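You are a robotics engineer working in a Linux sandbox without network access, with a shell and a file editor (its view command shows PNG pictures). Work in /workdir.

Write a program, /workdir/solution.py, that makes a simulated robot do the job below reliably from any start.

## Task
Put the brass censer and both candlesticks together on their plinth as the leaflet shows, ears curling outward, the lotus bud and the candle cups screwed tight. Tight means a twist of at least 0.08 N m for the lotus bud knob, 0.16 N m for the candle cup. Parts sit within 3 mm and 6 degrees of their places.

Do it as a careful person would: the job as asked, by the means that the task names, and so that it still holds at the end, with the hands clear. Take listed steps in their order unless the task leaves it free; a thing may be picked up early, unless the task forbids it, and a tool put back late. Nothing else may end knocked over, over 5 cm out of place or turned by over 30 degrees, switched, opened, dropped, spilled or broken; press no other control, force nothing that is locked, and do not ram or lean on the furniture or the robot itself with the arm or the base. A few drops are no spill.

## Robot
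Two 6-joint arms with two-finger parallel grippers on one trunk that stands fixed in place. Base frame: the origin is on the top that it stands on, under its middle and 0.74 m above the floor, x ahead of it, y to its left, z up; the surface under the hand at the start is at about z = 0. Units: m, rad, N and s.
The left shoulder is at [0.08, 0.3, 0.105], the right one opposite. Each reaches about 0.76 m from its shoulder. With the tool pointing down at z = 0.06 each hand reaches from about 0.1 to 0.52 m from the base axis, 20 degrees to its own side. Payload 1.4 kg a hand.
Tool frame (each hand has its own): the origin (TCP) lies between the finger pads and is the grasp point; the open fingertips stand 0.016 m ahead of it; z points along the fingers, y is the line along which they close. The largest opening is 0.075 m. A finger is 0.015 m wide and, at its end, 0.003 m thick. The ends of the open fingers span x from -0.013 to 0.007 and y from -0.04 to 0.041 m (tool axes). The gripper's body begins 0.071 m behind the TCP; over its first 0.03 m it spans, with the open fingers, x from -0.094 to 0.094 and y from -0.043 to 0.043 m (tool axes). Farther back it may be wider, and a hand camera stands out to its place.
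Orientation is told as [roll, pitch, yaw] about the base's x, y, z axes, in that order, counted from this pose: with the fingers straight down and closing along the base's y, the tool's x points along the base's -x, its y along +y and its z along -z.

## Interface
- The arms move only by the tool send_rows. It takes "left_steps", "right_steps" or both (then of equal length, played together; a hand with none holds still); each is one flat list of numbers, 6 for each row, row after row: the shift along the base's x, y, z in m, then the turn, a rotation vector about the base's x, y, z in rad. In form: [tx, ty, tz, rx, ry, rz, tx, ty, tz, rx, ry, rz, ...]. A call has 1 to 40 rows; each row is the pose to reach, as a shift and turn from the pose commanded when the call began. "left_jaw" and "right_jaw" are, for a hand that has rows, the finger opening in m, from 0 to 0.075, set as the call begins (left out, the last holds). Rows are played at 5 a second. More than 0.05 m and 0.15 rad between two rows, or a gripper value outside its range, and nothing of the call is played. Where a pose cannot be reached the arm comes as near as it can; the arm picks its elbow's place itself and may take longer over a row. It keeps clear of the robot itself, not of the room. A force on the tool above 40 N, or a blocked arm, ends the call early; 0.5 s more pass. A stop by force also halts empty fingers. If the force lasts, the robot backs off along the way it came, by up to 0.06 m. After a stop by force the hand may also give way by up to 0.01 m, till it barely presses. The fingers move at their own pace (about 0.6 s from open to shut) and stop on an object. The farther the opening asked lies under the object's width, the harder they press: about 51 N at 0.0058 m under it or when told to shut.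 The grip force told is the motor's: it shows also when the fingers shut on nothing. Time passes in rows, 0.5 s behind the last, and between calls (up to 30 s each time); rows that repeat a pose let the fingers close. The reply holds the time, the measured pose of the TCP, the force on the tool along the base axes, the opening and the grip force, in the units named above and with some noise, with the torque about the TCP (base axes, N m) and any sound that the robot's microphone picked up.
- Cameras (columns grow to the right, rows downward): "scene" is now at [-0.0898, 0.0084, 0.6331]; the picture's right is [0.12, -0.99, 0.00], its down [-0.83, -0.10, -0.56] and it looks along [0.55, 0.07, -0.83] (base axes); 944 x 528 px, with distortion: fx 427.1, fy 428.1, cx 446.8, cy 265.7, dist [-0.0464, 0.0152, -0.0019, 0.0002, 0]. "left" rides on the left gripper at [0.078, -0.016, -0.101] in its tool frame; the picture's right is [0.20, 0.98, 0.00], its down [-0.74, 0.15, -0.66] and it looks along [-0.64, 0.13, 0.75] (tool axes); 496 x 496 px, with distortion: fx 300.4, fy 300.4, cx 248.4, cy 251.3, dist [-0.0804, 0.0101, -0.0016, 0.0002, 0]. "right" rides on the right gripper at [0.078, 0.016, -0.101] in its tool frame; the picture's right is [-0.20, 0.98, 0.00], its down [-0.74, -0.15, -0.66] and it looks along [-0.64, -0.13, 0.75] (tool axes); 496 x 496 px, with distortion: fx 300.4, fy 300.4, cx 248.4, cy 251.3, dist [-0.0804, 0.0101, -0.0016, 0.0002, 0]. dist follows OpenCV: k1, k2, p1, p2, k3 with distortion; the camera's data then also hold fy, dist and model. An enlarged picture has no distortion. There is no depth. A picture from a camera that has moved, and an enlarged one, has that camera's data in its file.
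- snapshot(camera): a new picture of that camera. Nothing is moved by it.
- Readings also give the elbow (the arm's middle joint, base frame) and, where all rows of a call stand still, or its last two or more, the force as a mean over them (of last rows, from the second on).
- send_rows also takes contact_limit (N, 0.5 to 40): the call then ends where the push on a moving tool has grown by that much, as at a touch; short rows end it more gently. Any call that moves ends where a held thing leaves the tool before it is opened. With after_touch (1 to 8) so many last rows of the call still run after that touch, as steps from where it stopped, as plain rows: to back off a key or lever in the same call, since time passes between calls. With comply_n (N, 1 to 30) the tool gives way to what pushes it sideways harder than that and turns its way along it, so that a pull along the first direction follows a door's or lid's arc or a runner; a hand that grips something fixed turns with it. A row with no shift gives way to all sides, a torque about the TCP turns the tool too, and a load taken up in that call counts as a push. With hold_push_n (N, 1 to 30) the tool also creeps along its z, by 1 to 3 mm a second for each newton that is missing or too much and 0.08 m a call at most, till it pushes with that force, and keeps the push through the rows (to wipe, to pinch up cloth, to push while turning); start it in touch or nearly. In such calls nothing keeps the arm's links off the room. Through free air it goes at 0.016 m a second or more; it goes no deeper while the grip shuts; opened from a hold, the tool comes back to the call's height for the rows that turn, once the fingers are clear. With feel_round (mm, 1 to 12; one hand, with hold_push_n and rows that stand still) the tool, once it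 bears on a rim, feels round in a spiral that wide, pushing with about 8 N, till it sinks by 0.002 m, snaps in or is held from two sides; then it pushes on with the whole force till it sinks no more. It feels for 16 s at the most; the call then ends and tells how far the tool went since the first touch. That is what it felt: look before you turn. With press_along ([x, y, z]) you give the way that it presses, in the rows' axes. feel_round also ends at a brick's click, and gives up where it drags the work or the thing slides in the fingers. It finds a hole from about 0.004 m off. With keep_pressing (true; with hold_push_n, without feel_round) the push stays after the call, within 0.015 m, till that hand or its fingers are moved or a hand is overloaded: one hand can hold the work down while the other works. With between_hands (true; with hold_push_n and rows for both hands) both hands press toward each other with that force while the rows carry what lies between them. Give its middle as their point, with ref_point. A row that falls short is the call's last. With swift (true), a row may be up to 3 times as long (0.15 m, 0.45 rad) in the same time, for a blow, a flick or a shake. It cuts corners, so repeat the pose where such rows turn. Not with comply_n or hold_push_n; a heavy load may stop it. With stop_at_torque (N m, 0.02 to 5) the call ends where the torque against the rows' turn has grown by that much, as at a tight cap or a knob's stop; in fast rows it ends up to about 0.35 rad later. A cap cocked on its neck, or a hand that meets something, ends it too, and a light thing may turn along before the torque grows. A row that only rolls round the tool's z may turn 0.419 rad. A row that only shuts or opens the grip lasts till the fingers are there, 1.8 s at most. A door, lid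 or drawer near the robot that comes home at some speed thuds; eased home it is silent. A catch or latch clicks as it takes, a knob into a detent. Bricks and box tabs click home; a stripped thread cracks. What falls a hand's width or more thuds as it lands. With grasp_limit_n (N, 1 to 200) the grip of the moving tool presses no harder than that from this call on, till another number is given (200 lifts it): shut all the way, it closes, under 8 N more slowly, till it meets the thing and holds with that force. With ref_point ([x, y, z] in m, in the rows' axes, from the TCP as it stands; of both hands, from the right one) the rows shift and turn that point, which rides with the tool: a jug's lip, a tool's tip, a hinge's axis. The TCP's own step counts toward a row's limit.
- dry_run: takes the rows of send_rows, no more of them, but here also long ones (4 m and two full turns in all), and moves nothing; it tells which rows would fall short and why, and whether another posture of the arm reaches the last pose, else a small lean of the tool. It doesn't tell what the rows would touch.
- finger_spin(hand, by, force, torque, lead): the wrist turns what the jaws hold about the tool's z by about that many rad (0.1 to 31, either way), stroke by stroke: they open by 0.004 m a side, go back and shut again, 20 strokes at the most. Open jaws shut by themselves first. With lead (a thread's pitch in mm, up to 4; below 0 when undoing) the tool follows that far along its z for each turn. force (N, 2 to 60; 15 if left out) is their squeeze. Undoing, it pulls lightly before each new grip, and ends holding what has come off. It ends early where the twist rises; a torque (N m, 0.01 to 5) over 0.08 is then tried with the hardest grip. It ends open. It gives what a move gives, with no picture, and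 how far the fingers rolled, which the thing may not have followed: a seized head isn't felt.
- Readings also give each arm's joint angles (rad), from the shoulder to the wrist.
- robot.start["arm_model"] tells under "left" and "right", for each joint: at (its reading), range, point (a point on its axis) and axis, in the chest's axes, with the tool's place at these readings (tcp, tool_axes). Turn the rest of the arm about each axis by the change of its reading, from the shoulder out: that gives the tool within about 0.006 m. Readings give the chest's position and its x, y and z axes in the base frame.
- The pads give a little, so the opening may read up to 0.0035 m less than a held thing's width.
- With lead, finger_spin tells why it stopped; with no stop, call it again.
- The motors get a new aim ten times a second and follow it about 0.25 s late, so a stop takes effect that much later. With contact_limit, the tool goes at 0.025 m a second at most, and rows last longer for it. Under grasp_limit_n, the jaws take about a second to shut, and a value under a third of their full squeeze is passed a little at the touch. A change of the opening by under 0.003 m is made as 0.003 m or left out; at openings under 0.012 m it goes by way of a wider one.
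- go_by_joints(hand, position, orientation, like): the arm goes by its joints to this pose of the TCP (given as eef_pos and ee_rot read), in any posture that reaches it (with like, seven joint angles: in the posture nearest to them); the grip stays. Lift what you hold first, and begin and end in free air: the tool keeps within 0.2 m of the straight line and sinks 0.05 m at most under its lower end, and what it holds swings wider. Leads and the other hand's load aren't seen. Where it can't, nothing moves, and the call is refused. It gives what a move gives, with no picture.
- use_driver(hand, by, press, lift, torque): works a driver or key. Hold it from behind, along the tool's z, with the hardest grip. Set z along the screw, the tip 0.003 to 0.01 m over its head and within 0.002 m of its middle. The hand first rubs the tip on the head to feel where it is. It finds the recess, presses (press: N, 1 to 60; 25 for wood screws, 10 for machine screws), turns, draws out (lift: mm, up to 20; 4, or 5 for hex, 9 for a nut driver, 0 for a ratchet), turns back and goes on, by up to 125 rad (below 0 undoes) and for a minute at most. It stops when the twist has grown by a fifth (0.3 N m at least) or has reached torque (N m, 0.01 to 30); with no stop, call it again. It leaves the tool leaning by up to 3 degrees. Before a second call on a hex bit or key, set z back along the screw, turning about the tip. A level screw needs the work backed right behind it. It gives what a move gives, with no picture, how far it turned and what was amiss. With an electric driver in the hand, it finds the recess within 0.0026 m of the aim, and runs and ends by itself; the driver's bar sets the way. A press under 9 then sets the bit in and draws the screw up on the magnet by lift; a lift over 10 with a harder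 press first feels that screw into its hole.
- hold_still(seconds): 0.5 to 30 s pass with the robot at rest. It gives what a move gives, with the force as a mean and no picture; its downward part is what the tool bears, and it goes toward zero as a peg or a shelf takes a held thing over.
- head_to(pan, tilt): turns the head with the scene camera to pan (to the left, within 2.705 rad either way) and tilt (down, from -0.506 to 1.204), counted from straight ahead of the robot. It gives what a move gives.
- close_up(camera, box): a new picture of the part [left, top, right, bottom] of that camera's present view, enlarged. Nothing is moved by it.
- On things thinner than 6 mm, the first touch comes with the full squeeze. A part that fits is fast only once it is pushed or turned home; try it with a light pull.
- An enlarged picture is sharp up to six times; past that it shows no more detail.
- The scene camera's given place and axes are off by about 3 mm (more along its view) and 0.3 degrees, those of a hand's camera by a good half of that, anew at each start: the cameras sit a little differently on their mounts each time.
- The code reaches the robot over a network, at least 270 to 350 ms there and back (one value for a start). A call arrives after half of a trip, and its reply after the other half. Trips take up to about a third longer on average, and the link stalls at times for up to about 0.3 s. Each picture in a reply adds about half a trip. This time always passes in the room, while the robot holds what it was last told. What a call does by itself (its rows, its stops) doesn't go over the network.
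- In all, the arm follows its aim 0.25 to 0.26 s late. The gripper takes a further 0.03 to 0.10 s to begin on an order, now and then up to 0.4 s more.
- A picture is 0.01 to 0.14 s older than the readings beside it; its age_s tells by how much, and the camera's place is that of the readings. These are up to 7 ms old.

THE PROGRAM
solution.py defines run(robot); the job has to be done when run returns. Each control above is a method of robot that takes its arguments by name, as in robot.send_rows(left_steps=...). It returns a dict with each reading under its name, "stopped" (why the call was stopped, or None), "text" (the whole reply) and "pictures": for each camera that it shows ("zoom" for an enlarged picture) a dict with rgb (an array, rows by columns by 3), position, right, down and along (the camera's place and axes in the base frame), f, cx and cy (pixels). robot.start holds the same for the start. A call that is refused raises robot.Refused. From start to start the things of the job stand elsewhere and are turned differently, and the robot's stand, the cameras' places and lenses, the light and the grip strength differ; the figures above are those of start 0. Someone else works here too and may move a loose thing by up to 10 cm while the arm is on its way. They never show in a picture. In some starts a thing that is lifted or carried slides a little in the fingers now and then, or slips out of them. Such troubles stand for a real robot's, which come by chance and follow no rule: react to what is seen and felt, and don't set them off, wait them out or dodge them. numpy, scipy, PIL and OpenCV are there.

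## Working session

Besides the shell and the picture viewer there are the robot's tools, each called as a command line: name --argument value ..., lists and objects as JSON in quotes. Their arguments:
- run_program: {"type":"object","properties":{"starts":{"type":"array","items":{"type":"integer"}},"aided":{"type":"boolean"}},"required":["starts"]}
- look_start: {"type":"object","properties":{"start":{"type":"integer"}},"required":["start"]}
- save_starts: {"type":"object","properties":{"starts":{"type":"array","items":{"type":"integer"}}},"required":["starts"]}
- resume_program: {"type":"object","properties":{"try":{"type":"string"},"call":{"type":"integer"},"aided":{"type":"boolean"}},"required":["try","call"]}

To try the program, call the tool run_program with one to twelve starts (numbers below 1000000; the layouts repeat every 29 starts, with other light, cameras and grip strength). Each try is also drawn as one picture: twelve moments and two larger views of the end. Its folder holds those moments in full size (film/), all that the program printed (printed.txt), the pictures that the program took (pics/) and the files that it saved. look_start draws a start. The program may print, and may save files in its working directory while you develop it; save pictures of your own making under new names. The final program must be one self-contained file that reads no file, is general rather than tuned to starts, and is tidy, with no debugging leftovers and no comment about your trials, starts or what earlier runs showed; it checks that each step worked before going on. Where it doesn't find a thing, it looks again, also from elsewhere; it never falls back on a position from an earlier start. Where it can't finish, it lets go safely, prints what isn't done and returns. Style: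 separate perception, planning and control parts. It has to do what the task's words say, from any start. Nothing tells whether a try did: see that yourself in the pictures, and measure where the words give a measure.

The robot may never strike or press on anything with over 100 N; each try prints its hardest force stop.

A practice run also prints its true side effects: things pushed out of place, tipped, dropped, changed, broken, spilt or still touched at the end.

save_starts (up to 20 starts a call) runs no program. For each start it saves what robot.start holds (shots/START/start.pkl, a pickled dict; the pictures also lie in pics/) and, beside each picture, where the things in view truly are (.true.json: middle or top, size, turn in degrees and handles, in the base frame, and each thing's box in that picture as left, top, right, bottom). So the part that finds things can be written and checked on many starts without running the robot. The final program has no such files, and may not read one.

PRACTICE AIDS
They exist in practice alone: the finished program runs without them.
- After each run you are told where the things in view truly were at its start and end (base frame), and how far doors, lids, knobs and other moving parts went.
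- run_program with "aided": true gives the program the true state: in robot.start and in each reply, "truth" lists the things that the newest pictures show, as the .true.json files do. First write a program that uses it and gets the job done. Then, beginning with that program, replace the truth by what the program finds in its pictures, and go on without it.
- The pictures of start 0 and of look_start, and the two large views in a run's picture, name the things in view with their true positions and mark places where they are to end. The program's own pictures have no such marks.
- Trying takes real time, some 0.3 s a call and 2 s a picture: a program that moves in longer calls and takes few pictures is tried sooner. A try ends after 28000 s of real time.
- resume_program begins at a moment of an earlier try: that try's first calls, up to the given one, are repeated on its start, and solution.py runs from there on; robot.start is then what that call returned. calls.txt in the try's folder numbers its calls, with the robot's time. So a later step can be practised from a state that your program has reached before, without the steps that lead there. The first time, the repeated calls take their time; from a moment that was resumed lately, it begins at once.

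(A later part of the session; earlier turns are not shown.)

```bash
cd /workdir; cat src/60_drive*; cat dev/ofl.py; cat dev/plan_ck.py; cat dev/lg.sh dev/sl.sh
```

```text
# =============================================================================
# Control: talking to the robot
# =============================================================================

def line_between(start, end, speed):
    """Poses along a straight way, about speed (m) apart; the last step is a short one."""
    step = difference(end, start)
    count = int(max(norm(step[:3]) / speed, norm(step[3:]) / min(6 * speed, 0.1))) + 1
    shares = np.r_[(np.arange(count) + 0.6) / count, 1.0]
    return np.array([nudge(start, share * step) for share in shares])


def step_sizes(poses):
    """Length and angle of each step in a row of poses."""
    spins = Rotation.from_matrix(poses[1:, :3, :3] @ np.swapaxes(poses[:-1, :3, :3], 1, 2))
    return norm(np.diff(poses[:, :3, 3], axis=0)), spins.magnitude()


class Driver:
    """Keeps the robot's readings and commands, moves its hands, and takes its pictures.

    A hand's payload is what its motors' aims are set to bear, in kg; a negative one presses down.
    Its trim is added to the aims, and its correction to the calibrated pose; both are learnt on the spot.
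    """

    BACKLASH = 0.0026
    FRICTION = np.array([3, 4, 4, 4, 3, 3]) * 1e-3
    FRESH_DOUBT, DRIFT = spread(1.1, 1.1, 1.1, 0.2, 0.2, 0.2), spread(0.4, 0.4, 0.4, 0.06, 0.06, 0.06)

    def __init__(self, robot):
        self.robot = robot
        self.rig = Rig(robot.start)
        self.arms = self.rig.arms
        self.readings = robot.start
        self.q = {side: self.read_angles(side) for side in SIDES}
        self.command = dict(self.q)
        self.lag = dict.fromkeys(SIDES, 0.0)
        self.payload = dict.fromkeys(SIDES, 0.0)
        self.load_point = {side: np.zeros(3) for side in SIDES}
        self.trim, self.trim_doubt, self.correction, self.doubt = {}, {}, {}, {}
        for side in SIDES:
            self.start_afresh(side)
        self.lenses = dict(robot.start["pictures"])

    def start_afresh(self, side):
        self.trim[side], self.trim_doubt[side] = np.zeros(6), 1.0
        self.correction[side], self.doubt[side] = np.eye(4), self.FRESH_DOUBT

    def adopt(self, views):
        """Corrects the hands' poses by their cameras' fitted ones."""
        for view in views:
            if view.camera != "scene":
                self.correction[view.camera] = view.pose @ inverse(self.rig.camera_pose(view, self.payload[view.camera]))
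                self.doubt[view.camera] = view.doubt

    def read_angles(self, side):
        spin = Rotation.from_euler("xyz", self.readings[side + "_ee_rot"]).as_matrix()
        q = self.arms[side].backward(make_pose(spin, self.readings[side + "_eef_pos"]) @ FINGERS_DOWN)
        return np.delete(self.readings[side + "_joint angles"], 2) if np.isnan(q).any() else q

    def frames(self, side):
        """Where the arm's joints and its tool truly are."""
        return self.correction[side] @ self.arms[side].true_frames(self.q[side], self.lag[side], self.payload[side])

    def pose(self, side):
        return self.frames(side)[6]

    def width(self, side):
        return self.readings[side + "_width"]

    def call(self, name, passed=None, **arguments):
        try:
            reply = getattr(self.robot, name)(**arguments)
        except self.robot.Refused as refusal:
            raise Trouble(f"the robot refused {name}: {refusal}") from refusal
        if "left_eef_pos" in reply:
            self.readings = reply
            for side in SIDES:
                self.note_angles(side, self.read_angles(side), (passed or {}).get(side, []))
        return reply

    def note_angles(self, side, q, passed=()):
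        """Keeps new motor angles, and follows the first joint through its backlash."""
        turns = [angle for angle in passed if abs(angle - q[0]) > 0.02]
        for step in np.diff([self.q[side][0], *turns, q[0]]):
            self.lag[side] = float(np.clip(self.lag[side] - step / self.BACKLASH, -1, 1))
        self.q[side] = q

    def play(self, side, path, jaw=None, **options):
        """Plays rows of motor aims. Returns why they were stopped, if they were."""
        arm, corners = self.arms[side], np.r_[[self.command[side]], path]
        lengths, angles = step_sizes(arm.forward(corners))
        counts = np.maximum(lengths / 0.044, angles / 0.138).astype(int) + 1
        path = np.concatenate([np.linspace(a, b, n + 1)[1:] for a, b, n in zip(corners, corners[1:], counts)])
        if jaw is not None:
            options[side + "_jaw"] = float(jaw)
        for rows in np.array_split(path, range(40, len(path), 40)):
            origin = arm.forward(self.command[side])
            options[side + "_steps"] = np.ravel([difference(pose, origin) for pose in arm.forward(rows)]).tolist()
            reply = self.call("send_rows", {side: rows[:, 0]}, **options)
            self.command[side] = rows[-1]
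            stopped = reply["stopped"] or ("out of reach" if "out of reach" in reply["text"] else None)
            if stopped:
                self.relax(side)
                return stopped
        return None

    def relax(self, side):
        """Sets the robot's command, and the one kept here, to where the arm is."""
        self.payload[side], self.trim[side] = max(self.payload[side], 0.0), np.zeros(6)
        limits = JOINT_RANGE + [0.01, -0.01]
        self.command[side] = np.clip(self.q[side] + self.bearing(side, self.q[side]), *limits.T)
        pose = self.arms[side].forward(self.command[side])
        angles = Rotation.from_matrix((pose @ FINGERS_DOWN)[:3, :3]).as_euler("xyz")
        with contextlib.suppress(Trouble):
            self.call("go_by_joints", hand=side, position=pose[:3, 3].tolist(), orientation=angles.tolist(),
                      like=np.insert(self.command[side], 2, 0).tolist())

    def bearing(self, side, q, payload=None):
        """The lead of the motors' aims that bears a payload."""
        payload = self.payload[side] if payload is None else payload
        return self.arms[side].lead(q, self.load_point[side], np.multiply.outer(payload, GRAVITY * UP))

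    def swing(self, side, waypoints, speed=0.035, jaw=None):
        """Takes the arm along a polyline of joint angles, easing in and out."""
        corners = np.r_[[self.q[side]], np.reshape(waypoints, (-1, 6))]
        dense = np.concatenate([np.linspace(a, b, 12, endpoint=False) for a, b in zip(corners, corners[1:])]
                               + [corners[-1:]])
        lengths, angles = step_sizes(self.arms[side].forward(dense))
        cost = np.r_[0, np.cumsum(np.maximum(lengths / speed, angles / 0.125) + 1e-9)]
        ramp = 0.35 * np.arange(1.0, np.ceil(cost[-1]) + 3)
        pace = np.minimum(1, np.minimum(ramp, ramp[::-1]))
        q = np.array([np.interp(np.cumsum(pace) / pace.sum() * cost[-1], cost, column) for column in dense.T]).T
        self.start_afresh(side)
        return self.play(side, q + self.bearing(side, q), jaw)

    def trace(self, side, poses, payloads=None, learn=False, **options):
        """Takes the tool through true poses, making up for load, friction and backlash.

        With learn, the miss at the end goes into a running mean that trims later moves.
        """
        arm = self.arms[side]
        payloads = np.broadcast_to(self.payload[side] if payloads is None else payloads, len(poses))
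        last, *q = arm.solve(inverse(self.correction[side]) @ np.r_[[self.pose(side)], poses], 0.0,
                             np.r_[self.payload[side], payloads])
        if (arm.margin(np.array(q)) < -0.03).any():
            raise Trouble(f"the {side} arm cannot follow its way")
        senses = [np.zeros(6)]
        for angles in q:
            moved = np.clip(np.nan_to_num(angles - last) / 0.002, -1, 1)
            senses.append(np.clip(senses[-1] + 2 * moved * (abs(moved) > 0.4), -1, 1))
            last = np.where(abs(moved) <= 0.4, last, angles)
        senses, q = np.array(senses[1:]), np.array(q)
        q[:, 0] += arm.errors[48] * (senses[:, 0] - self.lag[side] * (1 - abs(senses[:, 0])))
        self.trim_doubt[side] += 0.06 + 5 * abs(payloads[-1] - self.payload[side])
        self.payload[side] = float(payloads[-1])
        self.doubt[side] = self.doubt[side] + self.DRIFT * min(1, 0.3 + 30 * norm(poses[-1, :3, 3] - self.pose(side)[:3, 3]))
        stopped = self.play(side, q + self.bearing(side, q, payloads) + self.trim[side] + senses * self.FRICTION,
                            **options)
        if learn and not stopped:
            self.trim_doubt[side] /= 1 + self.trim_doubt[side]
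            self.trim[side] = self.trim[side] + self.trim_doubt[side] * (q[-1] - self.q[side])
        return stopped

    def glide(self, side, pose, speed=0.012, learn=True, payload=None, late=False, **options):
        """Takes the tool straight to a true pose, by speed (m) a row at most.

        A new payload is taken up in the first rows, or with late in the last ones.
        """
        poses, old = line_between(self.pose(side), pose, speed), self.payload[side]
        ramp = (len(poses) - 2, len(poses)) if late else (0, min(3, len(poses)))
        payloads = np.interp(np.arange(len(poses)) + 1, ramp, (old, old if payload is None else payload))
        return self.trace(side, poses, payloads, learn, **options)

    def can_reach(self, side, poses):
        """Whether the robot itself finds that it can take the tool through true poses."""
        arm = self.arms[side]
        q = arm.solve(np.array(poses))
        if (arm.margin(q) < 0).any():
            return False
        rows = [difference(pose, arm.forward(self.command[side])) for pose in arm.forward(q + self.bearing(side, q))]
        return "fall short" not in self.call("dry_run", **{side + "_steps": np.ravel(rows).tolist()})["text"]

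    def set_jaw(self, side, width):
        return self.play(side, np.tile(self.command[side], (4, 1)), width)

    def turn_head(self, pan, tilt):
        self.call("head_to", pan=float(pan), tilt=float(tilt))
        return self.snapshot("scene")

    def snapshot(self, camera):
        self.lenses[camera] = self.call("snapshot", camera=camera)["pictures"][camera]
        return self.view_of(self.lenses[camera], camera)

    def view_of(self, picture, camera):
        view = self.rig.view(picture, camera, self.lag.get(camera, 0.0), self.payload.get(camera, 0.0))
        if camera != "scene":
            self.note_angles(camera, view.q)
            view.pose, view.doubt = self.correction[camera] @ view.pose, self.doubt[camera]
        return view

    def wide_view(self, camera):
        """The camera's lens at its present pose, to work out what it would show."""
        view = self.rig.view(self.lenses[camera], camera)
        if camera != "scene":
            view.pose = self.pose(camera) @ self.rig.mounts[camera]
        return view

    def close_up(self, camera, points, border=0.012):
        """An enlarged picture of points with a border (m) around them; None if they are out of view."""
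        wide = self.wide_view(camera)
        pixels = wide.pixels(points)
        pixels = pixels[wide.inside(pixels, -40)]
        if not len(pixels):
            return None
        pad = border * wide.scale_at(np.mean(points, 0))
        low, high = pixels.min(0) - pad, pixels.max(0) + pad
        half = np.minimum(np.maximum((high - low) / 2, wide.size.min() / 12), wide.size / 2)
        middle = np.clip((low + high) / 2, half, wide.size - half)
        box = np.round(np.r_[middle - half, middle + half]).astype(int).tolist()
        return self.view_of(self.call("close_up", camera=camera, box=box)["pictures"]["zoom"], camera)


class Mover:
    """Takes the arms through free air."""

    def __init__(self, driver, scene, rng):
        self.driver, self.scene, self.rng = driver, scene, rng

    def grip(self, side):
        return self.scene.grip if self.scene.grip and self.scene.grip.side == side else None

    def bodies(self, side):
        """An arm as it stands, with the part in its hand."""
        frames, grip = self.driver.frames(side), self.grip(side)
        if grip:
            grip.part.pose = frames[6] @ grip.pose
        return robot_bodies(side, frames, self.driver.width(side)) + ([grip.part] if grip else [])

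    def obstacles(self, side):
        return self.scene.things() + self.bodies(OTHER[side])

    def gaps(self, side, q):
        return clearance(self.driver.arms[side], q, self.driver.width(side), self.obstacles(side), self.grip(side))

    def backed_off(self, side, tool):
        """A pose back along the fingers from a tool pose, as far as the joints and the things around allow."""
        arm, shares = self.driver.arms[side], np.array([1, 0.75, 0.5, 0.25, 0])
        ways = tool @ np.array([shift(z=-share * BACK_OFF) for share in shares])
        q = arm.solve(ways)
        roomy = (arm.margin(q) > JOINT_MARGIN) & (self.gaps(side, np.nan_to_num(q)) > 0)
        return ways[np.argmax(4 * (arm.margin(q) > 0) + 2 * (shares >= 0.5) + roomy)]

    def route(self, side, goal, jaw=0.0):
        """Postures, close together, along a clear way to a goal."""
        start = self.driver.q[side]
        if np.isnan(goal).any():
            raise Trouble(f"the {side} arm does not reach there")
        corners = Router(self.driver.arms[side], start, goal, max(jaw, self.driver.width(side)), self.obstacles(side),
                         self.grip(side), self.scene.floor()).route(self.rng)
        if corners is None:
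            self.back_out(side)
            raise Trouble(f"the {side} arm has no clear way")
        return np.concatenate([np.linspace(a, b, 11)[1:] for a, b in zip([start, *corners], corners)])

    def follow(self, side, route, jaw=None):
        grip = self.grip(side)
        self.check(side, self.driver.swing(side, route, 0.028 if grip else 0.038, jaw))

    def check(self, side, stopped=None):
        """Raises Trouble if the part has left the hand, or the move was stopped."""
        grip = self.grip(side)
        if grip and (self.driver.width(side) < 0.35 * grip.hold.width or "left the tool" in str(stopped)):
            self.scene.forget(grip.part)
            self.driver.payload[side] = 0.0
            raise Trouble(f"the {grip.part.shape.name} slipped out of the fingers")
        if stopped:
            raise Trouble(f"the {side} arm was stopped: {stopped}")

    def back_out(self, side):
        """Frees an arm that stands too close to something, by a short way up and back."""
        q = self.driver.q[side][None]
        postures = waypoints_near(self.driver.arms[side], q, 60, self.rng)
        if self.gaps(side, q)[0] < LEAST_GAP / 2 and len(postures):
            gaps = sum(share * self.gaps(side, q + share * (postures - q)) for share in (0.25, 0.5, 1))
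            self.follow(side, postures[gaps.argmax()])

    def travel(self, side, goal, jaw=None):
        if abs(self.driver.q[side] - goal).max() > 0.03:
            self.follow(side, self.route(side, goal, jaw or 0.0), jaw)

    def rise(self, side):
        """Takes a hand up above all parts by a short way."""
        arm, q = self.driver.arms[side], self.driver.q[side]
        if self.driver.pose(side)[2, 3] > 0.21:
            return
        postures = waypoints_between(arm, np.array([q, q]), 200, 0.7, self.rng)
        postures = postures[(arm.forward(postures)[:, 2, 3] > 0.22) & (self.gaps(side, postures) > 0.02)]
        if len(postures):
            self.travel(side, postures[norm((postures - q) * JOINT_WEIGHTS).argmin()])

    def park(self, side):
        if self.scene.missing():
            self.rise(side)
        self.travel(side, parked(self.driver.arms[side]))


import sys,glob,pickle,time,json,os,functools
sys.path.insert(0,"/workdir/dev")
for f in sorted(glob.glob('/workdir/src/[0-8]*.py')): exec(compile(open(f).read(),f,'exec'))
from off import load
np.set_printoptions(precision=4,suppress=True,linewidth=220)
_REC=None
def log(*a): print('  LOG',*a)
def keep(*a,**k): pass
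def log_fit(*a,**k): pass
def checkpoint_(*a): pass
class Recorder: pass
_src=open('/workdir/dev/rec.py').read(); exec(_src[_src.index('import io'):_src.index('_view_of=')])
def loadall(f):
    o=[]
    with open(f,'rb') as h:
        while True:
            try: o.append(pickle.load(h))
            except (EOFError,pickle.UnpicklingError): return o
def rundir(r):
    return r if '/' in r else sorted(glob.glob(f'/workdir/runs/{r}'))[-1]
@functools.cache
def recs(run): return loadall(rundir(run)+'/rec.pkl')
@functools.cache
def picfiles(run):
    run=rundir(run); rec=recs(run); fs=sorted(glob.glob(run+'/pics/*.png'),key=lambda f:int(os.path.basename(f).split('_')[0]))
    fs=[f for f in fs if not os.path.basename(f).startswith('000_')]; M={};k=0
    for r in rec:
        if r['npic'] and k<len(fs): M[r['n']]=fs[k]
        k+=r['npic']
    return M
@functools.cache
def gains(run):
    return {c:white_balance(View(load(rundir(run)+f'/pics/000_{c}.png'),c)) for c in('scene','left','right')}
def view_at(run,n,camera,pose):
    v=View(load(picfiles(run)[n]),camera,pose); v.rgb=cv2.transform(v.rgb,np.diag(gains(run)[camera])); v.n=n; return v
@functools.cache
def records(run): return loadall(rundir(run)+'/views.pkl')
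def kept(run,n):
    k=[k for k in records(run) if k['tag']!='fit' and k['n']==n][0]; v=view_at(run,n,k['camera'],k['pose']); v.info=k; return v
def shapes(): return {s.name:s for s in list(PARTS)+[PLINTH,EAR_POST,POST]}
def fits(run,what=None): return [k for k in records(run) if k['tag']=='fit' and (what is None or k['what'] in what)]
def shape_of(n): return shapes()[n] if isinstance(n,str) else Shape('stack',[Piece(*p) for p in n])
def setup(run,k):
    S=shapes(); V=[view_at(run,*v) for v in k['views']]; B=[Body(shape_of(n),p,c) for n,p,c in k['prior']]
    for b,h in zip(B,k.get('hands',[])): b.hand=h
    O=[Body(S[n],p) for n,p in k['others'] if n in S]
    for s in SIDES: O+=robot_bodies(s,k['frames'][s],k['widths'][s])
    return B,V,O
def replay(run,k):
    B,V,O=setup(run,k)
    for v,d in zip(V,k.get('doubts',[])): v.doubt=d
    V=fit_bodies(B,V,O,k['reach']); return B,V,O,fit_bodies.found
def upright(v,im=None):
    im=v.rgb if im is None else im
    return im if v.camera=='scene' else im[::-1,::-1]
def label(im,t):
    im=np.ascontiguousarray(im); cv2.putText(im,str(t),(4,16),0,0.5,(0,255,0),2); return im
def overlay(v,bodies,found=None,vi=0,crop=False,size=400,gam=0.75):
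    P=np.concatenate([v.pixels(b.box) for b in bodies]); lo=np.clip(P.min(0)-8,0,v.size); hi=np.clip(P.max(0)+8,0,v.size)
    if not crop: lo,hi=np.zeros(2),v.size
    s=size/max((hi-lo).max(),10); im=cv2.warpAffine(v.rgb,np.array([[s,0,-lo[0]*s],[0,s,-lo[1]*s]]),(size,int((hi-lo)[1]*s)),flags=cv2.INTER_CUBIC); im=(255*(im/255.)**gam).astype(np.uint8)
    for bi,b in enumerate(bodies):
        if found is not None:
            if (vi,bi) not in found: continue
            o,t,_=found[vi,bi]
        else: o=Outline(v,b); t=np.ones(len(o))
        for u,k in zip(v.pixels(apply(b.pose,o.points)),t): cv2.circle(im,tuple(int(a) for a in (u-lo)*s*16),14,(0,255,0) if k>0.5 else (255,0,0),-1,cv2.LINE_AA,4)
    return np.ascontiguousarray(upright(v,im))
def wire(v,bodies,im=None,col=(0,255,0)):
    im=np.ascontiguousarray((255*(v.rgb/255.)**0.7).astype(np.uint8)) if im is None else im
    for b in bodies:
        for o,P in hulls_of(v,b):
            if len(P)>2: cv2.polylines(im,[np.round(P*16).astype(np.int32)],True,col,1,cv2.LINE_AA,4)
    return im
def sheet(ims,W=450,cols=3,out='/tmp/m.png'):
    ims=[cv2.resize(im,None,fx=W/im.shape[1],fy=W/im.shape[1],interpolation=cv2.INTER_AREA) for im in ims]; rows=[]
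    for i in range(0,len(ims),cols):
        r=ims[i:i+cols]; H=max(x.shape[0] for x in r); row=np.hstack([np.pad(x,((0,H-x.shape[0]),(0,0),(0,0))) for x in r]); rows.append(np.pad(row,((0,0),(0,W*cols-row.shape[1]+3),(0,0))))
    cv2.imwrite(out,np.vstack(rows)[...,::-1])
def raw(run,n):
    f=picfiles(run)[n]; im=cv2.imread(f)[...,::-1]; r=[r for r in recs(run) if r['n']==n][0]
    if r['args'].get('camera') in SIDES: im=im[::-1,::-1]
    return im
def show_fit(run,k,size=400,crop=False):
    B,V,O,found=replay(run,k); return [label(overlay(v,B,found,i,crop,size),f"{k['what']} {v.n} "+' '.join(f'{b.support:.2f}' for b in B)) for i,v in enumerate(V)]
exec(open('/workdir/dev/ofl.py').read())
def log(*a): pass
def lean_deg(g): return round(np.arccos(-g.pose[2,2])/DEG)
def dry(job,verbose=False):
    sc,pl,ARMS=job.scene,job.planner,job.driver.arms; out=[]; n=0
    while (seats:=sc.pending()) and n<32:
        n+=1; sh=seats[0].shape; nm=sh.name.split()[-1]; t0=time.time()
        def force(seat):
            b=seat.part or next((b for b in sc.loose if b.shape is sh),None) or Body(sh,None); b.pose=seat.pose; sc.fill(seat,b); seat.tight=True
        if seats[0].part: seats[0].tight=True; continue
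        if not any(b.shape is sh for b in sc.loose): out.append(nm+'?'); force(seats[0]); continue
        try: m=pl.next_move(seats)
        except Trouble as e: out.append(nm.upper()+'!take'); force(seats[0]); continue
        g=m.grasp; tag=f"{nm}:{g.side[0]}{lean_deg(g)}/{g.cost:.0f}"
        if m.seat is None: out.append(nm.upper()+'!plan'); force(seats[0]); continue
        sc.forget(m.part); sc.grip=Grip(g.side,m.part,g.hold,inverse(g.pose))
        for k in range(4):
            if sp:=pl.target(m.seat).spin_for(ARMS[g.side],sc.grip): break
            h=pl.handover(sc.grip,m.seat)
            if not h: tag+='!HAND'; continue
            g=h.taking; tag+=f">{g.side[0]}{lean_deg(g)}h{sh.holds.index(g.hold)}/{h.cost:.0f}"; sc.grip=Grip(g.side,m.part,g.hold,inverse(g.pose))
        m.part.pose=m.seat.pose@turn(2,sp[0] if sp else 0); sc.fill(m.seat,m.part)
        if m.seat.base is None: tag+='R'
        if m.seat.twist:
            for P,L in((3,10),(16,5)):
                s=pl.stroke(m.seat,P,L); tag+=f"[{s.grasp.side[0]}{(s.begin-s.end)/DEG:.0f}]" if s else '[NONE]'
            m.seat.tight=True
        if time.time()-t0>6: tag+=f'({time.time()-t0:.0f}s)'
        if verbose or g.cost>6 or '[' in tag or 'R' in tag or '>' in tag or '!' in tag: out.append(tag)
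    return ' '.join(out)
def survey_ck(run):
    l=[l for l in open(rundir(run)+'/log.txt') if 'CHECKPOINT' in l and 'survey' in l]
    return restore(os.path.basename(rundir(run)),int(l[0].split()[3])) if l else None
if __name__=='__main__':
    for a in sys.argv[1:]:
        t0=time.time(); job=restore(a.split(':')[0],int(a.split(':')[1])) if ':' in a else survey_ck(a)
        print(a,dry(job) if job else 'no survey',f'{time.time()-t0:.0f}s',flush=True)
#!/bin/bash
# lg.sh RUN [from to] [pattern]
f=/workdir/runs/$1/log.txt
if [ -z "$2" ]; then grep -E 'MOVE|TROUBLE|SEAT|STOPPED|says|LEAFLET|HANDOVER|SET DOWN|STROKE|END' $f | grep -v "every row is in reach" | cut -c1-${W:-170}
else awk -F'[][ ]' -v a=$2 -v b=$3 '$2>=a && $2<=b' $f | grep -E "${4:-.}" | grep -v "CHECKPOINT\|every row is in reach" | sed 's/  */ /g; s/\[ /[/g' | cut -c1-${W:-230}; fi
#!/bin/bash
# short log: sl.sh RUN from to [pattern]
W=400 /workdir/dev/lg.sh $1 $2 $3 "${4:-.}" | grep -v "scan \|settle" | sed 's/ [0-9]*s\]/]/; s/\. / /g; s/\.\]/]/g; s/-0 /0 /g; s/-0\]/0]/g; s/(True, array(//' | cut -c1-${W:-175}
```

```bash
cd /workdir; cat src/55_grasp* src/56_planner*
```

```text
# =============================================================================
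# Planning: grasps
# =============================================================================

LEAST_GAP = 4 * MM
JOINT_MARGIN = 0.035
BACK_OFF = 40 * MM
HOVER = 8 * MM
AZIMUTH_STEP = AZIMUTHS[1]


def strain(arm, q, gaps, strict=1.0):
    """A cost that grows as gaps get narrow and joints near their ends."""
    margin = arm.margin(q)
    cost = (6 * MM / np.maximum(gaps, MM)) ** 2 + 0.04 / np.maximum(margin, 0.01) + 0.1 * q[..., 5] ** 2
    return np.where((gaps >= strict * LEAST_GAP) & (margin >= strict * JOINT_MARGIN), cost, np.inf)


def clockwise(costs, steps):
    """For each azimuth (the last axis), the costs of it and of the next steps clockwise."""
    return np.array([np.roll(costs, step, -1) for step in range(steps + 1)])


class Spot:
    """A pose that a part is taken from or put at, with what each arm can do there.

    The part goes straight up from it by rise. others gives for each side the bodies of the
    other arm. At a seat the part may be turned to any way in which it looks the same, and
    the hand must be able to give a screwed part its first turn. shunned are the hands and tool
    poses with which something went wrong before.
    """

    def __init__(self, shape, pose, rise, things, others, seat=None, part=None, shunned=()):
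        self.shape, self.pose, self.rise, self.seat, self.part, self.shunned = shape, pose, rise, seat, part, shunned
        self.brushed = [body for body in things if body.shape.holds and norm(body.pose[:2, 3] - pose[:2, 3]) < 0.01]
        self.obstacles = {side: [b for b in things if b not in self.brushed] + others[side] for side in SIDES}
        self.screwed, self.snug = bool(seat and seat.twist), bool(part and post_under(part))
        every = max(1, round(shape.period / AZIMUTH_STEP)) if seat else len(AZIMUTHS)
        self.turns = np.arange(0, len(AZIMUTHS), every)
        self.tables = {}

    def gaps(self, arm, q, hold, opened):
        return clearance(arm, q, hold.opening if opened else hold.width, self.obstacles[arm.side], None,
                         self.brushed + [Body(self.shape, self.pose)] * opened)

    def costs(self, arm, hold, tools, strict=1.0):
        """Cost of taking or leaving the part with each tool pose; inf where it can't be done.

        The shut hand goes straight up, and the open hand backs off along its fingers, at least half the way.
        """
        stages = [(tools, True), (shift(z=self.rise) @ tools, False), (tools @ shift(z=-BACK_OFF / 2), True)]
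        stages += [(shift(z=height) @ tools, False) for height in np.arange(0.02, self.rise - 0.005, 0.025)]
        stages += [(tools @ shift(z=-BACK_OFF), True)]
        costs = np.where((tools[:, 2, 2] < -0.2) & (not (self.snug and hold.slanted)), 0.0, np.inf)
        for poses, _ in stages[:3]:
            live = np.flatnonzero(costs < np.inf)
            costs[live[arm.margin(arm.backward(poses[live])) < -0.1]] = np.inf
        for poses, opened in stages:
            live, own = np.flatnonzero(costs < np.inf), np.full(len(costs), np.inf)
            q = arm.solve(poses[live], rounds=2)
            reached = arm.margin(q) >= 0
            if reached.any():
                own[live[reached]] = strain(arm, q[reached], self.gaps(arm, q[reached], hold, opened), strict)
            costs = np.maximum(costs, np.minimum(own, 3) if poses is stages[-1][0] else own)
        weight = np.cross(self.pose[:3, :3] @ (self.shape.centre - hold.point), self.shape.mass * GRAVITY * UP)
        costs += np.nan_to_num(10 * abs(tools[:, :3, 1] @ weight))
        if self.seat:
            sight = unit(apply(inverse(tools), self.pose[:3, 3]) - LENS * [1, arm.sign, 1]) @ (LENS_AXIS * [1, arm.sign, 1])
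            costs += np.nan_to_num(np.arccos(np.minimum(sight, 1)) / (27 * DEG)) ** 6
        for side, tool in self.shunned:
            if side == arm.side:
                apart = norm(tools[:, :3, 3] - tool[:3, 3])
                costs += 1.0 * (apart < 0.04) + 3 * (apart + 0.05 * abs(tools - tool)[:, :3, :3].max((1, 2)) < 0.03)
        return costs

    def with_first_turn(self, costs):
        """Costs by azimuth, with those of going on clockwise from there if the part is screwed."""
        if not self.screwed:
            return costs
        return np.min([clockwise(costs, steps).max(0) + extra for steps, extra in ((2, 3), (4, 0.4), (7, 0))], 0)

    def table(self, arm):
        """Cost of each grasp, by hold, lean and azimuth."""
        if arm.side not in self.tables:
            costs = np.array([hold.cost + self.costs(arm, hold, (self.pose @ grasps).reshape(-1, 4, 4))
                              for hold, grasps in zip(self.shape.holds, self.shape.grasps)])
            costs = self.with_first_turn(costs.reshape(self.shape.grasps.shape[:3]))
            self.tables[arm.side] = (np.min([np.roll(costs, -k, 2) for k in self.turns], 0)
                                     + 0.25 * (LEANS[:, None] - 27 * DEG) ** 2)
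        return self.tables[arm.side]

    def grasp(self, side, costs, flat_index):
        index = np.unravel_index(flat_index, costs.shape)
        return Grasp(side, self.shape.holds[index[0]], self.shape.grasps[index], costs[index])

    def grasps(self, arm):
        """All grasps that work here."""
        costs = self.table(arm)
        return [self.grasp(arm.side, costs, index) for index in np.flatnonzero(np.isfinite(costs))]

    def spin_for(self, arm, grip):
        """The best turn of a gripped part here, and how far the hand can go on clockwise; None if none works."""
        costs = self.costs(arm, grip.hold, self.pose @ turn(2, AZIMUTHS) @ inverse(grip.pose), strict=0.4)
        reach = np.cumprod(np.isfinite(clockwise(costs, 8)), 0).sum(0) - 1
        total = self.with_first_turn(costs)
        best = self.turns[total[self.turns].argmin()]
        return (AZIMUTHS[best], reach[best] * AZIMUTH_STEP) if np.isfinite(total[best]) else None


class Grasp:
    """A way for one hand to grip a part; pose is the tool's in the part's frame."""

    def __init__(self, side, hold, pose, cost=0.0):
        self.side, self.hold, self.pose, self.cost = side, hold, pose, cost


def direct_grasp(arms, source, target):
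    """The cheapest grasp that serves at both spots; None if there is none."""
    grasps = []
    for side, arm in arms.items():
        near = max(norm(spot.pose[:2, 3] - arm.base[:2]) for spot in (source, target)) < 0.74
        if near and np.isfinite(source.table(arm)).any():
            costs = source.table(arm) + target.table(arm)
            grasps.append(source.grasp(side, costs, costs.argmin()))
    return cheapest(grasps)


def cheapest(choices):
    return min((c for c in choices if c and np.isfinite(c.cost)), key=lambda choice: choice.cost, default=None)


class Stroke:
    """A way to turn a seated part: a grasp at azimuth 0, and the azimuths to come in at, begin at and end at."""

    def __init__(self, grasp, entry, begin, end, cost):
        self.grasp, self.entry, self.begin, self.end, self.cost = grasp, entry, begin, end, cost


def best_stroke(arm, spot, press, longest):
    """The best stroke of one arm that can press down with press (N), of longest steps at most."""
    hold, grasps = spot.shape.holds[0], spot.shape.grasps[0]
    tools = (spot.pose @ grasps).reshape(-1, 4, 4)
    q = arm.solve(tools, rounds=2)
    live = np.flatnonzero((arm.margin(q) > 0) & (tools[:, 2, 2] < -0.2))
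    if not len(live):
        return None
    q = q[live]
    aims = q + arm.lead(q, np.zeros(3), -press * UP)
    robot = [body for body in spot.obstacles[arm.side] if body.shape.look == "robot"]
    pressable = (arm.margin(aims) > 0.015) & (clearance(arm, aims, hold.width, robot) > 2 * LEAST_GAP)
    costs = np.full(len(tools), np.inf)
    costs[live] = np.where(pressable, strain(arm, q, spot.gaps(arm, q, hold, True)), np.inf)
    costs, entries = costs.reshape(grasps.shape[:2]), spot.costs(arm, hold, tools).reshape(grasps.shape[:2])
    strokes = []
    for steps in range(2, longest + 1):
        ways_in = clockwise(entries, steps)
        total = clockwise(costs, steps).max(0) + 0.3 * ways_in.min(0) + 2 * LEANS[:, None] ** 2 + 25 / steps
        lean, begin = np.unravel_index(total.argmin(), total.shape)
        azimuths = (begin - np.array([ways_in[:, lean, begin].argmin(), 0, steps])) * AZIMUTH_STEP
        strokes.append(Stroke(Grasp(arm.side, hold, grasps[lean, 0]), *azimuths, total.min()))
    return cheapest(strokes)


class Handover:
    """A part passes from one hand to the other, with the giving tool at a pose in the air."""

    def __init__(self, giving, taking, tool, cost):
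        self.giving, self.taking, self.tool, self.cost = giving, taking, tool, cost


def hand_gaps(pairs):
    """Least gaps between two hands at one part, as the second comes in and the first leaves."""
    gaps = np.empty(len(pairs))
    for holds in {(a.hold, b.hold) for a, b in pairs}:
        chosen = [i for i, (a, b) in enumerate(pairs) if (a.hold, b.hold) == holds]
        first, second = (np.array([pairs[i][k].pose for i in chosen]) for k in (0, 1))
        giver, taker = pairs[0][0].side, pairs[0][1].side
        stages = [stage for back in (shift(), shift(z=-BACK_OFF / 2), shift(z=-BACK_OFF))
                  for stage in ((first, holds[0].width, second @ back, holds[1].opening),
                                (first @ back, holds[0].opening, second, holds[1].width))]
        gaps[chosen] = np.min([gaps_between(sum(hand_movers(taker, b, b_width), []), hand_bodies(giver, a, a_width))
                               for a, a_width, b, b_width in stages], 0)
    return gaps


def free_grasps(shape, side):
    """All grasps of a part in the air in which only the fingertips come near it."""
    grasps = []
    for hold, poses in zip(shape.holds, shape.grasps):
        poses = poses[:, hold.fits].reshape(-1, 4, 4)
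        gaps = np.min([gaps_between(hand_movers(side, poses @ shift(z=-back), hold.opening)[1], [Body(shape, shift())])
                       for back in (0, BACK_OFF / 2)], 0)
        grasps += [Grasp(side, hold, pose, hold.cost + (6 * MM / gap) ** 2) for pose, gap in zip(poses, gaps) if gap > LEAST_GAP]
    return grasps


def roomy_pairs(givings, takings, rng):
    """Some pairs of grasps that leave room for both hands, with their costs; the cheapest first."""
    pairs = list(itertools.product(givings, takings))
    pairs = [pairs[i] for i in rng.permutation(len(pairs))[:1000]]
    return sorted([(a, b, a.cost + b.cost + (10 * MM / gap) ** 2) for (a, b), gap in zip(pairs, hand_gaps(pairs))
                   if gap > 1.5 * LEAST_GAP], key=lambda pair: pair[2])


def handovers(arms, givings, takings, things, rng):
    """Some handovers that work, from giving grasps to taking ones."""
    pairs = roomy_pairs(givings, takings, rng)[:60]
    if not pairs:
        return []
    giver, taker = arms[pairs[0][0].side], arms[pairs[0][1].side]
    q = rng.uniform([0.3, -0.7, 0.9, -0.6, 0.5, -1.8], [1.4, 0.6, 2.4, 1.4, 2.6, 1.8], (30000, 6))
    tools = giver.forward(q)
    q = q[(abs(tools[:, :3, 3] - [0.33, 0, 0.28]) < [0.1, 0.13, 0.06]).all(1) & (tools[:, 2, 2] < 0.2)]
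    which = rng.integers(0, len(pairs), len(q))
    tools = giver.frames(q, giver.true_links)[6]
    reaching = tools @ np.array([inverse(a.pose) @ b.pose for a, b, _ in pairs])[which]
    margins = np.min([arm.margin(arm.solve(poses @ shift(z=-back), rounds=1))
                      for arm, poses in ((giver, tools), (taker, reaching)) for back in (0, BACK_OFF)], 0)
    costs = np.array([cost for _, _, cost in pairs])[which] + 0.3 / np.maximum(margins, 1e-3) + reaching[:, 2, 2]
    kept = [i for i in np.argsort(costs)[:80] if margins[i] > 0.12]
    if not kept:
        return []
    q, other = q[kept], taker.solve(reaching[kept], rounds=2)
    for arm, own, far_arm, far in ((giver, q, taker, other), (taker, other, giver, q)):
        limbs = robot_bodies(far_arm.side, far_arm.frames(far, far_arm.true_links), 0.0)[3:]
        costs[kept] += strain(arm, own, clearance(arm, own, 0.03, things + limbs) / 3)
    return [Handover(*pairs[which[i]][:2], tools[i], costs[i]) for i in kept if np.isfinite(costs[i])]


# =============================================================================
# Planning: the next move
# =============================================================================

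def parked(arm):
    """Joint angles with the hand out to its side, above all parts."""
    heading = 1.3 * arm.sign
    return arm.backward(tool_pose([*arm.base[:2] + 0.34 * turn(2, heading)[:2, 0], 0.27], heading, 0.7))


def best_lookout(arm, lens, mount, eye, places, weights, scene, rng):
    """The raised posture in which the head (at eye) and the hand's camera see the most weight of places.

    Returns that weight, the posture, and the middle of what the head sees.
    """
    q = rng.uniform([-2.2, -1.2, 0.8, 0, 0.3, -1.9], [2.2, 0.9, 2.9, 1.45, 2.8, 1.9], (6000, 6))
    tools = arm.forward(q)
    q = q[(abs(tools[:, 2, 3] - scene.floor() - 0.1) < 0.06) & (tools[:, 2, 2] < -0.5) & (tools[:, 0, 3] > 0)][:400]
    q = q[clearance(arm, q, WIDE_OPEN, scene.things(), floor=scene.floor()) > 0.025][:150]
    lens, choices = copy.copy(lens), [(0.0, parked(arm), places[weights.argmax()])]
    for angles in q:
        frames = arm.true_frames(angles)
        bodies, lens.pose = robot_bodies(arm.side, frames, WIDE_OPEN), frames[6] @ mount
        by_head = weights * ~hidden(eye, places, bodies, 8 * MM)
        seen = np.maximum(0.7 * by_head, weights * well_seen(lens, places, bodies[3:])).sum()
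        choices.append((seen, angles, np.average(places, 0, by_head + 1e-9)))
    return max(choices, key=lambda choice: choice[0])


def best_watch(arm, lens, mount, width, subjects, things, rival, busy, floor, rng):
    """The posture in which an idle hand's camera best shows some bodies; None if none does.

    It is to look level, and across the sight of the other hand's camera at rival. busy has the
    other arm's bodies in each posture that it is to take; the first is the one to see past.
    """
    point = subjects[0].pose[:3, 3]
    q = rng.uniform([-1.5, -1.0, 0.6, -0.6, 0.3, -1.9], [2.4, 1.3, 2.8, 1.45, 2.8, 1.9], (40000, 6))
    tools = arm.forward(q)
    local, sights = apply(inverse(tools @ mount), point), point - apply(tools, mount[:3, 3])
    merits = (norm(np.cross(unit(sights), unit(point - rival))) * norm(unit(sights)[:, :2])
              / (1 + (norm(sights) / 0.45) ** 4))
    merits *= ((norm(local[:, :2]) < 0.6 * local[:, 2]) & (norm(tools[:, :2, 3] - point[:2]) > 0.13)
               & (tools[:, 2, 3] > 0.1) & (tools[:, 2, 2] < -0.3) & (tools[:, 0, 3] > 0.05))
    kept = np.argsort(-merits * rng.uniform(0.3, 1, len(q)))[:400]
    kept = kept[merits[kept] > 0]
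    kept = kept[clearance(arm, q[kept], width, things + subjects + sum(busy, []), floor=floor) > 0.034][:40]
    choices = [(0.03, None)]
    for index in kept:
        frames = arm.true_frames(q[index])
        view = lens.zoomed(frames[6] @ mount, point, 0.16)
        others = subjects + things + busy[0] + robot_bodies(arm.side, frames, width)[:3]
        outlines = [Outline(view, body, [other for other in others if other is not body], 120) for body in subjects]
        shares = [min(1.0, 1.4 * len(outline) / outline.whole) for outline in outlines]
        choices.append((merits[index] * shares[0] * shares[1] ** 0.5, q[index]))
    return max(choices, key=lambda choice: choice[0])[1]


class Move:
    """A part is taken with a grasp, to go to a seat; with no seat, to lie better."""

    def __init__(self, part, grasp, seat, cost=0.0):
        self.part, self.grasp, self.seat, self.cost, self.tries = part, grasp, seat, cost, 0


class Planner:
    """Chooses which part goes next, with which hand and grasp, and by what way."""

    EASY, DETOUR = 7.0, 3.0

    def __init__(self, arms, scene, rng):
        self.arms, self.scene, self.rng, self.shunned = arms, scene, rng, []

    @contextlib.contextmanager
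    def trying(self, side, tool):
        """Shuns a hand's tool pose from now on if there is trouble with it."""
        self.shunned.append((side, tool))
        yield
        self.shunned.pop()

    def spot(self, shape, pose, rise, without=(), **details):
        others = {OTHER[side]: robot_bodies(side, arm.frames(parked(arm)), WIDE_OPEN)
                  for side, arm in self.arms.items()}
        return Spot(shape, pose, rise, self.scene.things(without), others, shunned=self.shunned, **details)

    def source(self, part):
        spot = self.spot(part.shape, part.pose, 35 * MM, [part], part=part)
        spot.rise = max([spot.rise] + [body.box[:, 2].max() - part.pose[2, 3] + HOVER for body in spot.brushed])
        return spot

    def target(self, seat, without=()):
        return self.spot(seat.shape, seat.pose, seat.entry + HOVER, without, seat=seat)

    def blocks(self, part, seat):
        """Whether a loose part is in the way of what goes into a seat."""
        poses = np.array([seat.raised(height) for height in np.linspace(0, seat.entry + HOVER, 4)])
        return gaps_between([(poses, seat.shape.clusters[0], 0.0)], [part]).min() < 2 * MM

    def next_move(self, seats):
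        """The first move toward filling one of the seats, which all take the same shape."""
        parts = [part for part in self.scene.loose if part.shape is seats[0].shape]
        for part in self.scene.loose:
            if blocked := [seat for seat in seats if self.blocks(part, seat)]:
                parts, seats = [part], [seat for seat in blocked if seat.shape is part.shape]
        if not parts:
            raise Trouble(f"no {seats[0].shape.name} is to be seen")
        sources, target = [self.source(part) for part in parts], functools.cache(self.target)
        pairs = [(source, target(seat, (source.part,) * int(norm(source.pose[:2, 3] - seat.pose[:2, 3]) < 0.16)))
                 for source in sources for seat in seats]
        direct = {pair: direct_grasp(self.arms, *pair) for pair in pairs}
        cost = {(a, b): direct[a, b].cost if direct[a, b] else 20 + 5 * norm(a.pose[:3, 3] - b.pose[:3, 3])
                for a, b in pairs}

        def with_twin(pair):
            return 1.001 * cost[pair] + sum(cost[a, b] for a, b in pairs if a is not pair[0] and b.seat is not pair[1].seat)

        for source, target in sorted(pairs, key=with_twin):
            grasp = direct[source, target]
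            move = grasp and Move(source.part, grasp, target.seat, grasp.cost)
            if not move or move.cost > self.EASY:
                move = cheapest([move, self.by_relay(source, target) or self.by_handover(source, target)])
            if move:
                return move
        grasps = [(grasp, source) for source in sources for arm in self.arms.values() for grasp in source.grasps(arm)]
        if not grasps:
            raise Trouble(f"no hand can get at the {parts[0].shape.name}")
        grasp, source = min(grasps, key=lambda choice: choice[0].cost + self.rng.uniform(0, 2))
        return Move(source.part, grasp, None)

    def by_relay(self, source, target):
        """A move to a place on the table where the part stands and can be gripped anew."""
        if source.shape is EAR:
            return None
        users = [[arm for arm in self.arms.values() if np.isfinite(spot.table(arm)).any()] for spot in (source, target)]
        best = None
        for place in self.free_places(source.part, users)[:10] if all(users) else ():
            for rest in source.shape.turned(np.eye(4), 60 * DEG):
                seat = Seat(source.shape, offset=shift(*place) @ rest)
                first = direct_grasp(self.arms, source, self.target(seat, [source.part]))
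                second = first and direct_grasp(self.arms, self.spot(source.shape, seat.pose, 35 * MM, [source.part]),
                                                target)
                if second:
                    best = cheapest([best, Move(source.part, first, seat, first.cost + second.cost + self.DETOUR)])
            if best and best.cost < self.EASY + self.DETOUR:
                break
        return best

    def by_handover(self, source, target):
        """A move that passes the part from hand to hand, once if that will do."""
        things = self.scene.things([source.part])
        for way in self.pass_once, self.pass_twice:
            if handover := cheapest([way(source.grasps(arm), target, things) for arm in self.arms.values()]):
                return Move(source.part, handover.giving, target.seat, handover.cost + self.DETOUR)
        return None

    def handover(self, grip, seat):
        """The next handover that the gripped part needs to reach a seat; None if none helps."""
        case = [Grasp(grip.side, grip.hold, inverse(grip.pose))], self.target(seat), self.scene.things()
        return self.pass_once(*case) or self.pass_twice(*case)

    def pass_once(self, givings, target, things):
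        """The best handover from one of a hand's grasps to one that serves at the target."""
        takings = target.grasps(self.arms[OTHER[givings[0].side]]) if givings else []
        return cheapest(handovers(self.arms, givings, takings, things, self.rng))

    def pass_twice(self, givings, target, things):
        """The best handover after which the part can be handed back in a grasp that serves at the target."""
        takings = target.grasps(self.arms[givings[0].side]) if givings else []
        if not takings:
            return None
        between = [taking for _, taking, _ in roomy_pairs(givings, free_grasps(target.shape, OTHER[givings[0].side]), self.rng)]
        onward = handovers(self.arms, list(dict.fromkeys(between)), takings, things, self.rng)
        between = [Grasp(back.giving.side, back.giving.hold, back.giving.pose, back.cost) for back in onward]
        return cheapest(handovers(self.arms, givings, between, things, self.rng))

    def free_places(self, part, users):
        """Places on the table with room for a part, well apart; first those handy to an arm of each group."""
        places = level_grid((0.05, 0.52), (-0.7, 0.7), 0.02, 0.0).reshape(-1, 3)
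        places = places[(places[:, :2] @ self.scene.table[:, :2].T + self.scene.table[:, 2]).max(1) < 0]
        room = np.min([body.shape.distance(apply(inverse(body.pose), places + 0.015 * UP))
                       for body in self.scene.things([part]) + [POST_BODY]], 0) - part.shape.high[0]
        costs = (0.03 / np.maximum(room, MM)) ** 2
        for arms in users:
            costs += np.min([((norm(places[:, :2] - arm.base[:2]) - 0.35) / 0.15) ** 4 for arm in arms], 0)
        chosen = []
        for index in np.argsort(costs):
            if room[index] > 0.012 and all(norm(places[index] - other) > 0.05 for other in chosen):
                chosen.append(places[index])
        return chosen

    def place_to_rest(self, grip):
        """A seat on the table where the gripped part can be left."""
        shape, arm = grip.part.shape, self.arms[grip.side]
        places = self.free_places(grip.part, [[arm], [arm], [self.arms[OTHER[grip.side]]]])[:12]
        lowest = sorted(shape.rests, key=lambda rest: apply(rest, shape.centre)[2])[:2]
        for rest, place in itertools.product(lowest + [np.eye(4)] if shape is EAR else [np.eye(4)] + lowest, places):
            for pose in self.rng.permutation(shape.turned(rest, 30 * DEG)):
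                seat = Seat(shape, offset=shift(*place) @ pose)
                room = gaps_between([(seat.pose[None], shape.clusters[0], 0.0)], self.scene.things())[0]
                if room > 0.01 and self.target(seat).spin_for(arm, grip):
                    return seat
        raise Trouble(f"there is no place to set the {shape.name} down")

    def stroke(self, seat, press, longest):
        spot = self.spot(seat.shape, seat.pose, 0.0, [seat.part])
        return cheapest([best_stroke(arm, spot, press, longest) for arm in self.arms.values()])
```

```bash
cd /workdir; ls runs | tail -8; ls runs/022_start13 | head -30; cat src/21_parts*; grep -n "def best_watch" -A42 src/*.py | cut -d- -f3- | head -70
```

```text
021_start0
021_start1
021_start13
021_start2
022_start0
022_start1
022_start13
022_start2
calls.txt
ck_110.pkl
ck_127.pkl
ck_144.pkl
ck_157.pkl
ck_183.pkl
ck_197.pkl
ck_219.pkl
ck_225.pkl
ck_243.pkl
ck_276.pkl
ck_290.pkl
ck_307.pkl
ck_308.pkl
ck_318.pkl
ck_328.pkl
ck_338.pkl
ck_353.pkl
ck_365.pkl
ck_380.pkl
ck_398.pkl
film
film.png
log.txt
pics
printed.txt
rec.pkl
solution.py
views.pkl
def rounded_board(length, width, bottom, top, radius, count):
    """A board with rounded edges, in count pieces along x."""
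    layers = ((0, 2, 1), (2, 0, 1), (2, 2, 0), (0.85, 0.85, 0.42))
    corners = np.concatenate([block(length - a * radius, width - b * radius, (bottom + c * radius, top - c * radius))[0].corners
                              for a, b, c in layers])
    cuts = np.linspace(-length / 2, length / 2, count + 1) * MM
    return [Piece(np.c_[np.clip(corners[:, 0], *span), corners[:, 1:]], "wood") for span in zip(cuts, cuts[1:])]


PLINTH_TOP = 20.5 * MM
RING_OFFSET = 131.7 * MM
SOCKET_OFFSET = 52.5 * MM
THREAD, PITCH = 6.2 * MM, 1 * MM

PLINTH = Shape("plinth", rounded_board(360, 110, 8, 20.5, 2.3, 7) + block(334, 70, (20.5, 25), "wood", None), np.pi)
STAND = Shape("censer stand",
              block(80, 56, (0, 7.5)) + block(66.8, 44.6, (7.5, 12.5))
              + lathe([(20.4, 12.5), (13.3, 22), (12, 28), (13.9, 36), (22, 43), (22, 45)]) + block(23.8, 13.4, (45, 55)),
              np.pi, 0.37, [Hold((0, 0, 44), 44, 13)])
BOWL = Shape("censer bowl",
             block(37, 31, (0, 10))
             + lathe([(21, 10), (27.1, 15), (35.8, 20), (42.4, 31), (43.5, 38), (42.6, 47), (35.4, 58), (25, 65)], give=0.02)
             + lathe([(27.9, 65), (27.9, 75)]) + block((43, 61.4), 15.7, (28, 51.5)) + block((-61.4, -43), 15.7, (28, 51.5)),
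             np.pi, 0.55, [Hold((0, 0, 70), 55.8, 3.5)])
LID = Shape("censer lid",
            lathe([(23, 0), (23, 7), (28.5, 7), (28.5, 15)])
            + lathe([(28.5, 15), (24.6, 20.4), (19.3, 26.4), (14.9, 30.3), (10, 32)], give=0.02)
            + lathe([(10, 32), (10, 35), (3, 35), (3, 42), (2, 43)]),
            0, 0.15, [Hold((0, 0, 11), 57, 4)])
KNOB = Shape("lotus bud",
             lathe([(10.5, 0), (10.5, 3), (7, 6), (7, 9)])
             + lathe([(7, 9), (11.4, 14), (12, 19), (10.2, 27), (5, 35), (0.9, 40)], give=0.04),
             0, 0.05, [Hold((0, 0, 18), 24, 8)])
EAR = Shape("censer ear",
            block(9.5, 8, (0, 23.5)) + disc(20.2, 75.8, 9.5, 8)
            + bar([(-4.8, 23.5, 4.8, 23.5), (-3, 36, 8.2, 37), (-5, 52, 7.6, 51), (-3.6, 63, 9.7, 59),
                   (0.3, 72.5, 12.4, 64), (7, 79.2, 15, 65.9), (14.5, 84, 18, 67.5)], 7.6),
            2 * np.pi, 0.06,
            [Hold((2.4, 0, 36), 8, 7, 180), Hold((2, 0, 55), 8, 9, 180, 0.2), Hold((20, 0, 75.5), 10, 8, 180, 1.0),
             Hold((2, 0, 38), 12.5, 5, 180, 1.5, True), Hold((1.5, 0, 49), 13, 6, 180, 1.7, True),
             Hold((1.5, 0, 49), 13, 2.5, 180, 2.0, True)])
FOOT = Shape("candlestick foot",
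             lathe([(29.2, 0), (29.2, 6.2), (11.4, 24.5), (11.4, 35.7)])
             + lathe([(3, 35.7), (3, 147), (2, 148)], "steel"),
             0, 0.27, [Hold((0, 0, z), 6, 12) for z in (70, 100, 125)] + [Hold((0, 0, 30), 23, 4, cost=0.5)])
STEM = Shape("fluted stem",
             lathe([(13.5, 0), (13.5, 3), (10.2, 5.8)])
             + lathe([(10.2, 5.8), (16.5, 12), (17.8, 18), (17.4, 24), (14.6, 31), (9.4, 40.8)], give=0.03)
             + lathe([(9.4, 40.8), (9.4, 44.4), (12, 47), (12, 50)]),
             0, 0.16, [Hold((0, 0, 48.5), 24, 9), Hold((0, 0, 20), 35.6, 7, cost=0.6)])
PAN = Shape("drip pan", lathe([(12, 0), (40, 3.3), (40, 5), (11.5, 5), (11.5, 16)]),
            0, 0.15, [Hold((0, 0, 11), 23, 4)])
NECK = Shape("plain neck",
             lathe([(12.5, 0), (12.5, 3), (8.5, 6), (8.5, 16), (11.5, 19), (8.5, 22), (8.5, 32), (12.5, 35), (12.5, 38)]),
             0, 0.08, [Hold((0, 0, 36.5), 25, 13), Hold((0, 0, 21), 24, 7, cost=0.6)])
CUP = Shape("candle cup", lathe([(11.5, 0), (11.5, 3), (9, 5), (9, 8.5), (13.5, 13.5), (13.7, 28), (17, 32), (17, 34)]),
            0, 0.08, [Hold((0, 0, 33), 34, 12), Hold((0, 0, 26), 33, 7, cost=0.6)])
TENON = Shape("tenon", block(8, 6.5, (3, 18)))
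EAR_POST = Shape("ear block", block(56, 32, (0, 5), "wood") + block(25, 24, (5, 26), "wood"), np.pi)
POST = Shape("camera post", lathe([(66, 0), (66, 34)], "robot", None, 12)
             + block((-76, 41), 82, (30, 700), "robot", None))
PARTS = (STAND, BOWL, LID, KNOB, EAR, FOOT, STEM, PAN, NECK, CUP)


src/56_planner.py:30:def best_watch(arm, lens, mount, width, subjects, things, rival, busy, floor, rng):
    """The posture in which an idle hand's camera best shows some bodies; None if none does.

    It is to look level, and across the sight of the other hand's camera at rival. busy has the
    other arm's bodies in each posture that it is to take; the first is the one to see past.
    """
    point = subjects[0].pose[:3, 3]
    q = rng.uniform([-1.5, -1.0, 0.6, -0.6, 0.3, -1.9], [2.4, 1.3, 2.8, 1.45, 2.8, 1.9], (40000, 6))
    tools = arm.forward(q)
    local, sights = apply(inverse(tools @ mount), point), point - apply(tools, mount[:3, 3])
    merits = (norm(np.cross(unit(sights), unit(point - rival))) * norm(unit(sights)[:, :2])
              / (1 + (norm(sights) / 0.45) ** 4))
    merits *= ((norm(local[:, :2]) < 0.6 * local[:, 2]) & (norm(tools[:, :2, 3] - point[:2]) > 0.13)
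               & (tools[:, 2, 3] > 0.1) & (tools[:, 2, 2] < -0.3) & (tools[:, 0, 3] > 0.05))
    kept = np.argsort(-merits * rng.uniform(0.3, 1, len(q)))[:400]
    kept = kept[merits[kept] > 0]
    kept = kept[clearance(arm, q[kept], width, things + subjects + sum(busy, []), floor=floor) > 0.034][:40]
    choices = [(0.03, None)]
    for index in kept:
        frames = arm.true_frames(q[index])
        view = lens.zoomed(frames[6] @ mount, point, 0.16)
        others = subjects + things + busy[0] + robot_bodies(arm.side, frames, width)[:3]
        outlines = [Outline(view, body, [other for other in others if other is not body], 120) for body in subjects]
        shares = [min(1.0, 1.4 * len(outline) / outline.whole) for outline in outlines]
        choices.append((merits[index] * shares[0] * shares[1] ** 0.5, q[index]))
    return max(choices, key=lambda choice: choice[0])[1]


class Move:
    """A part is taken with a grasp, to go to a seat; with no seat, to lie better."""

    def __init__(self, part, grasp, seat, cost=0.0):
        self.part, self.grasp, self.seat, self.cost, self.tries = part, grasp, seat, cost, 0


class Planner:
    """Chooses which part goes next, with which hand and grasp, and by what way."""

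    EASY, DETOUR = 7.0, 3.0

    def __init__(self, arms, scene, rng):
        self.arms, self.scene, self.rng, self.shunned = arms, scene, rng, []
```

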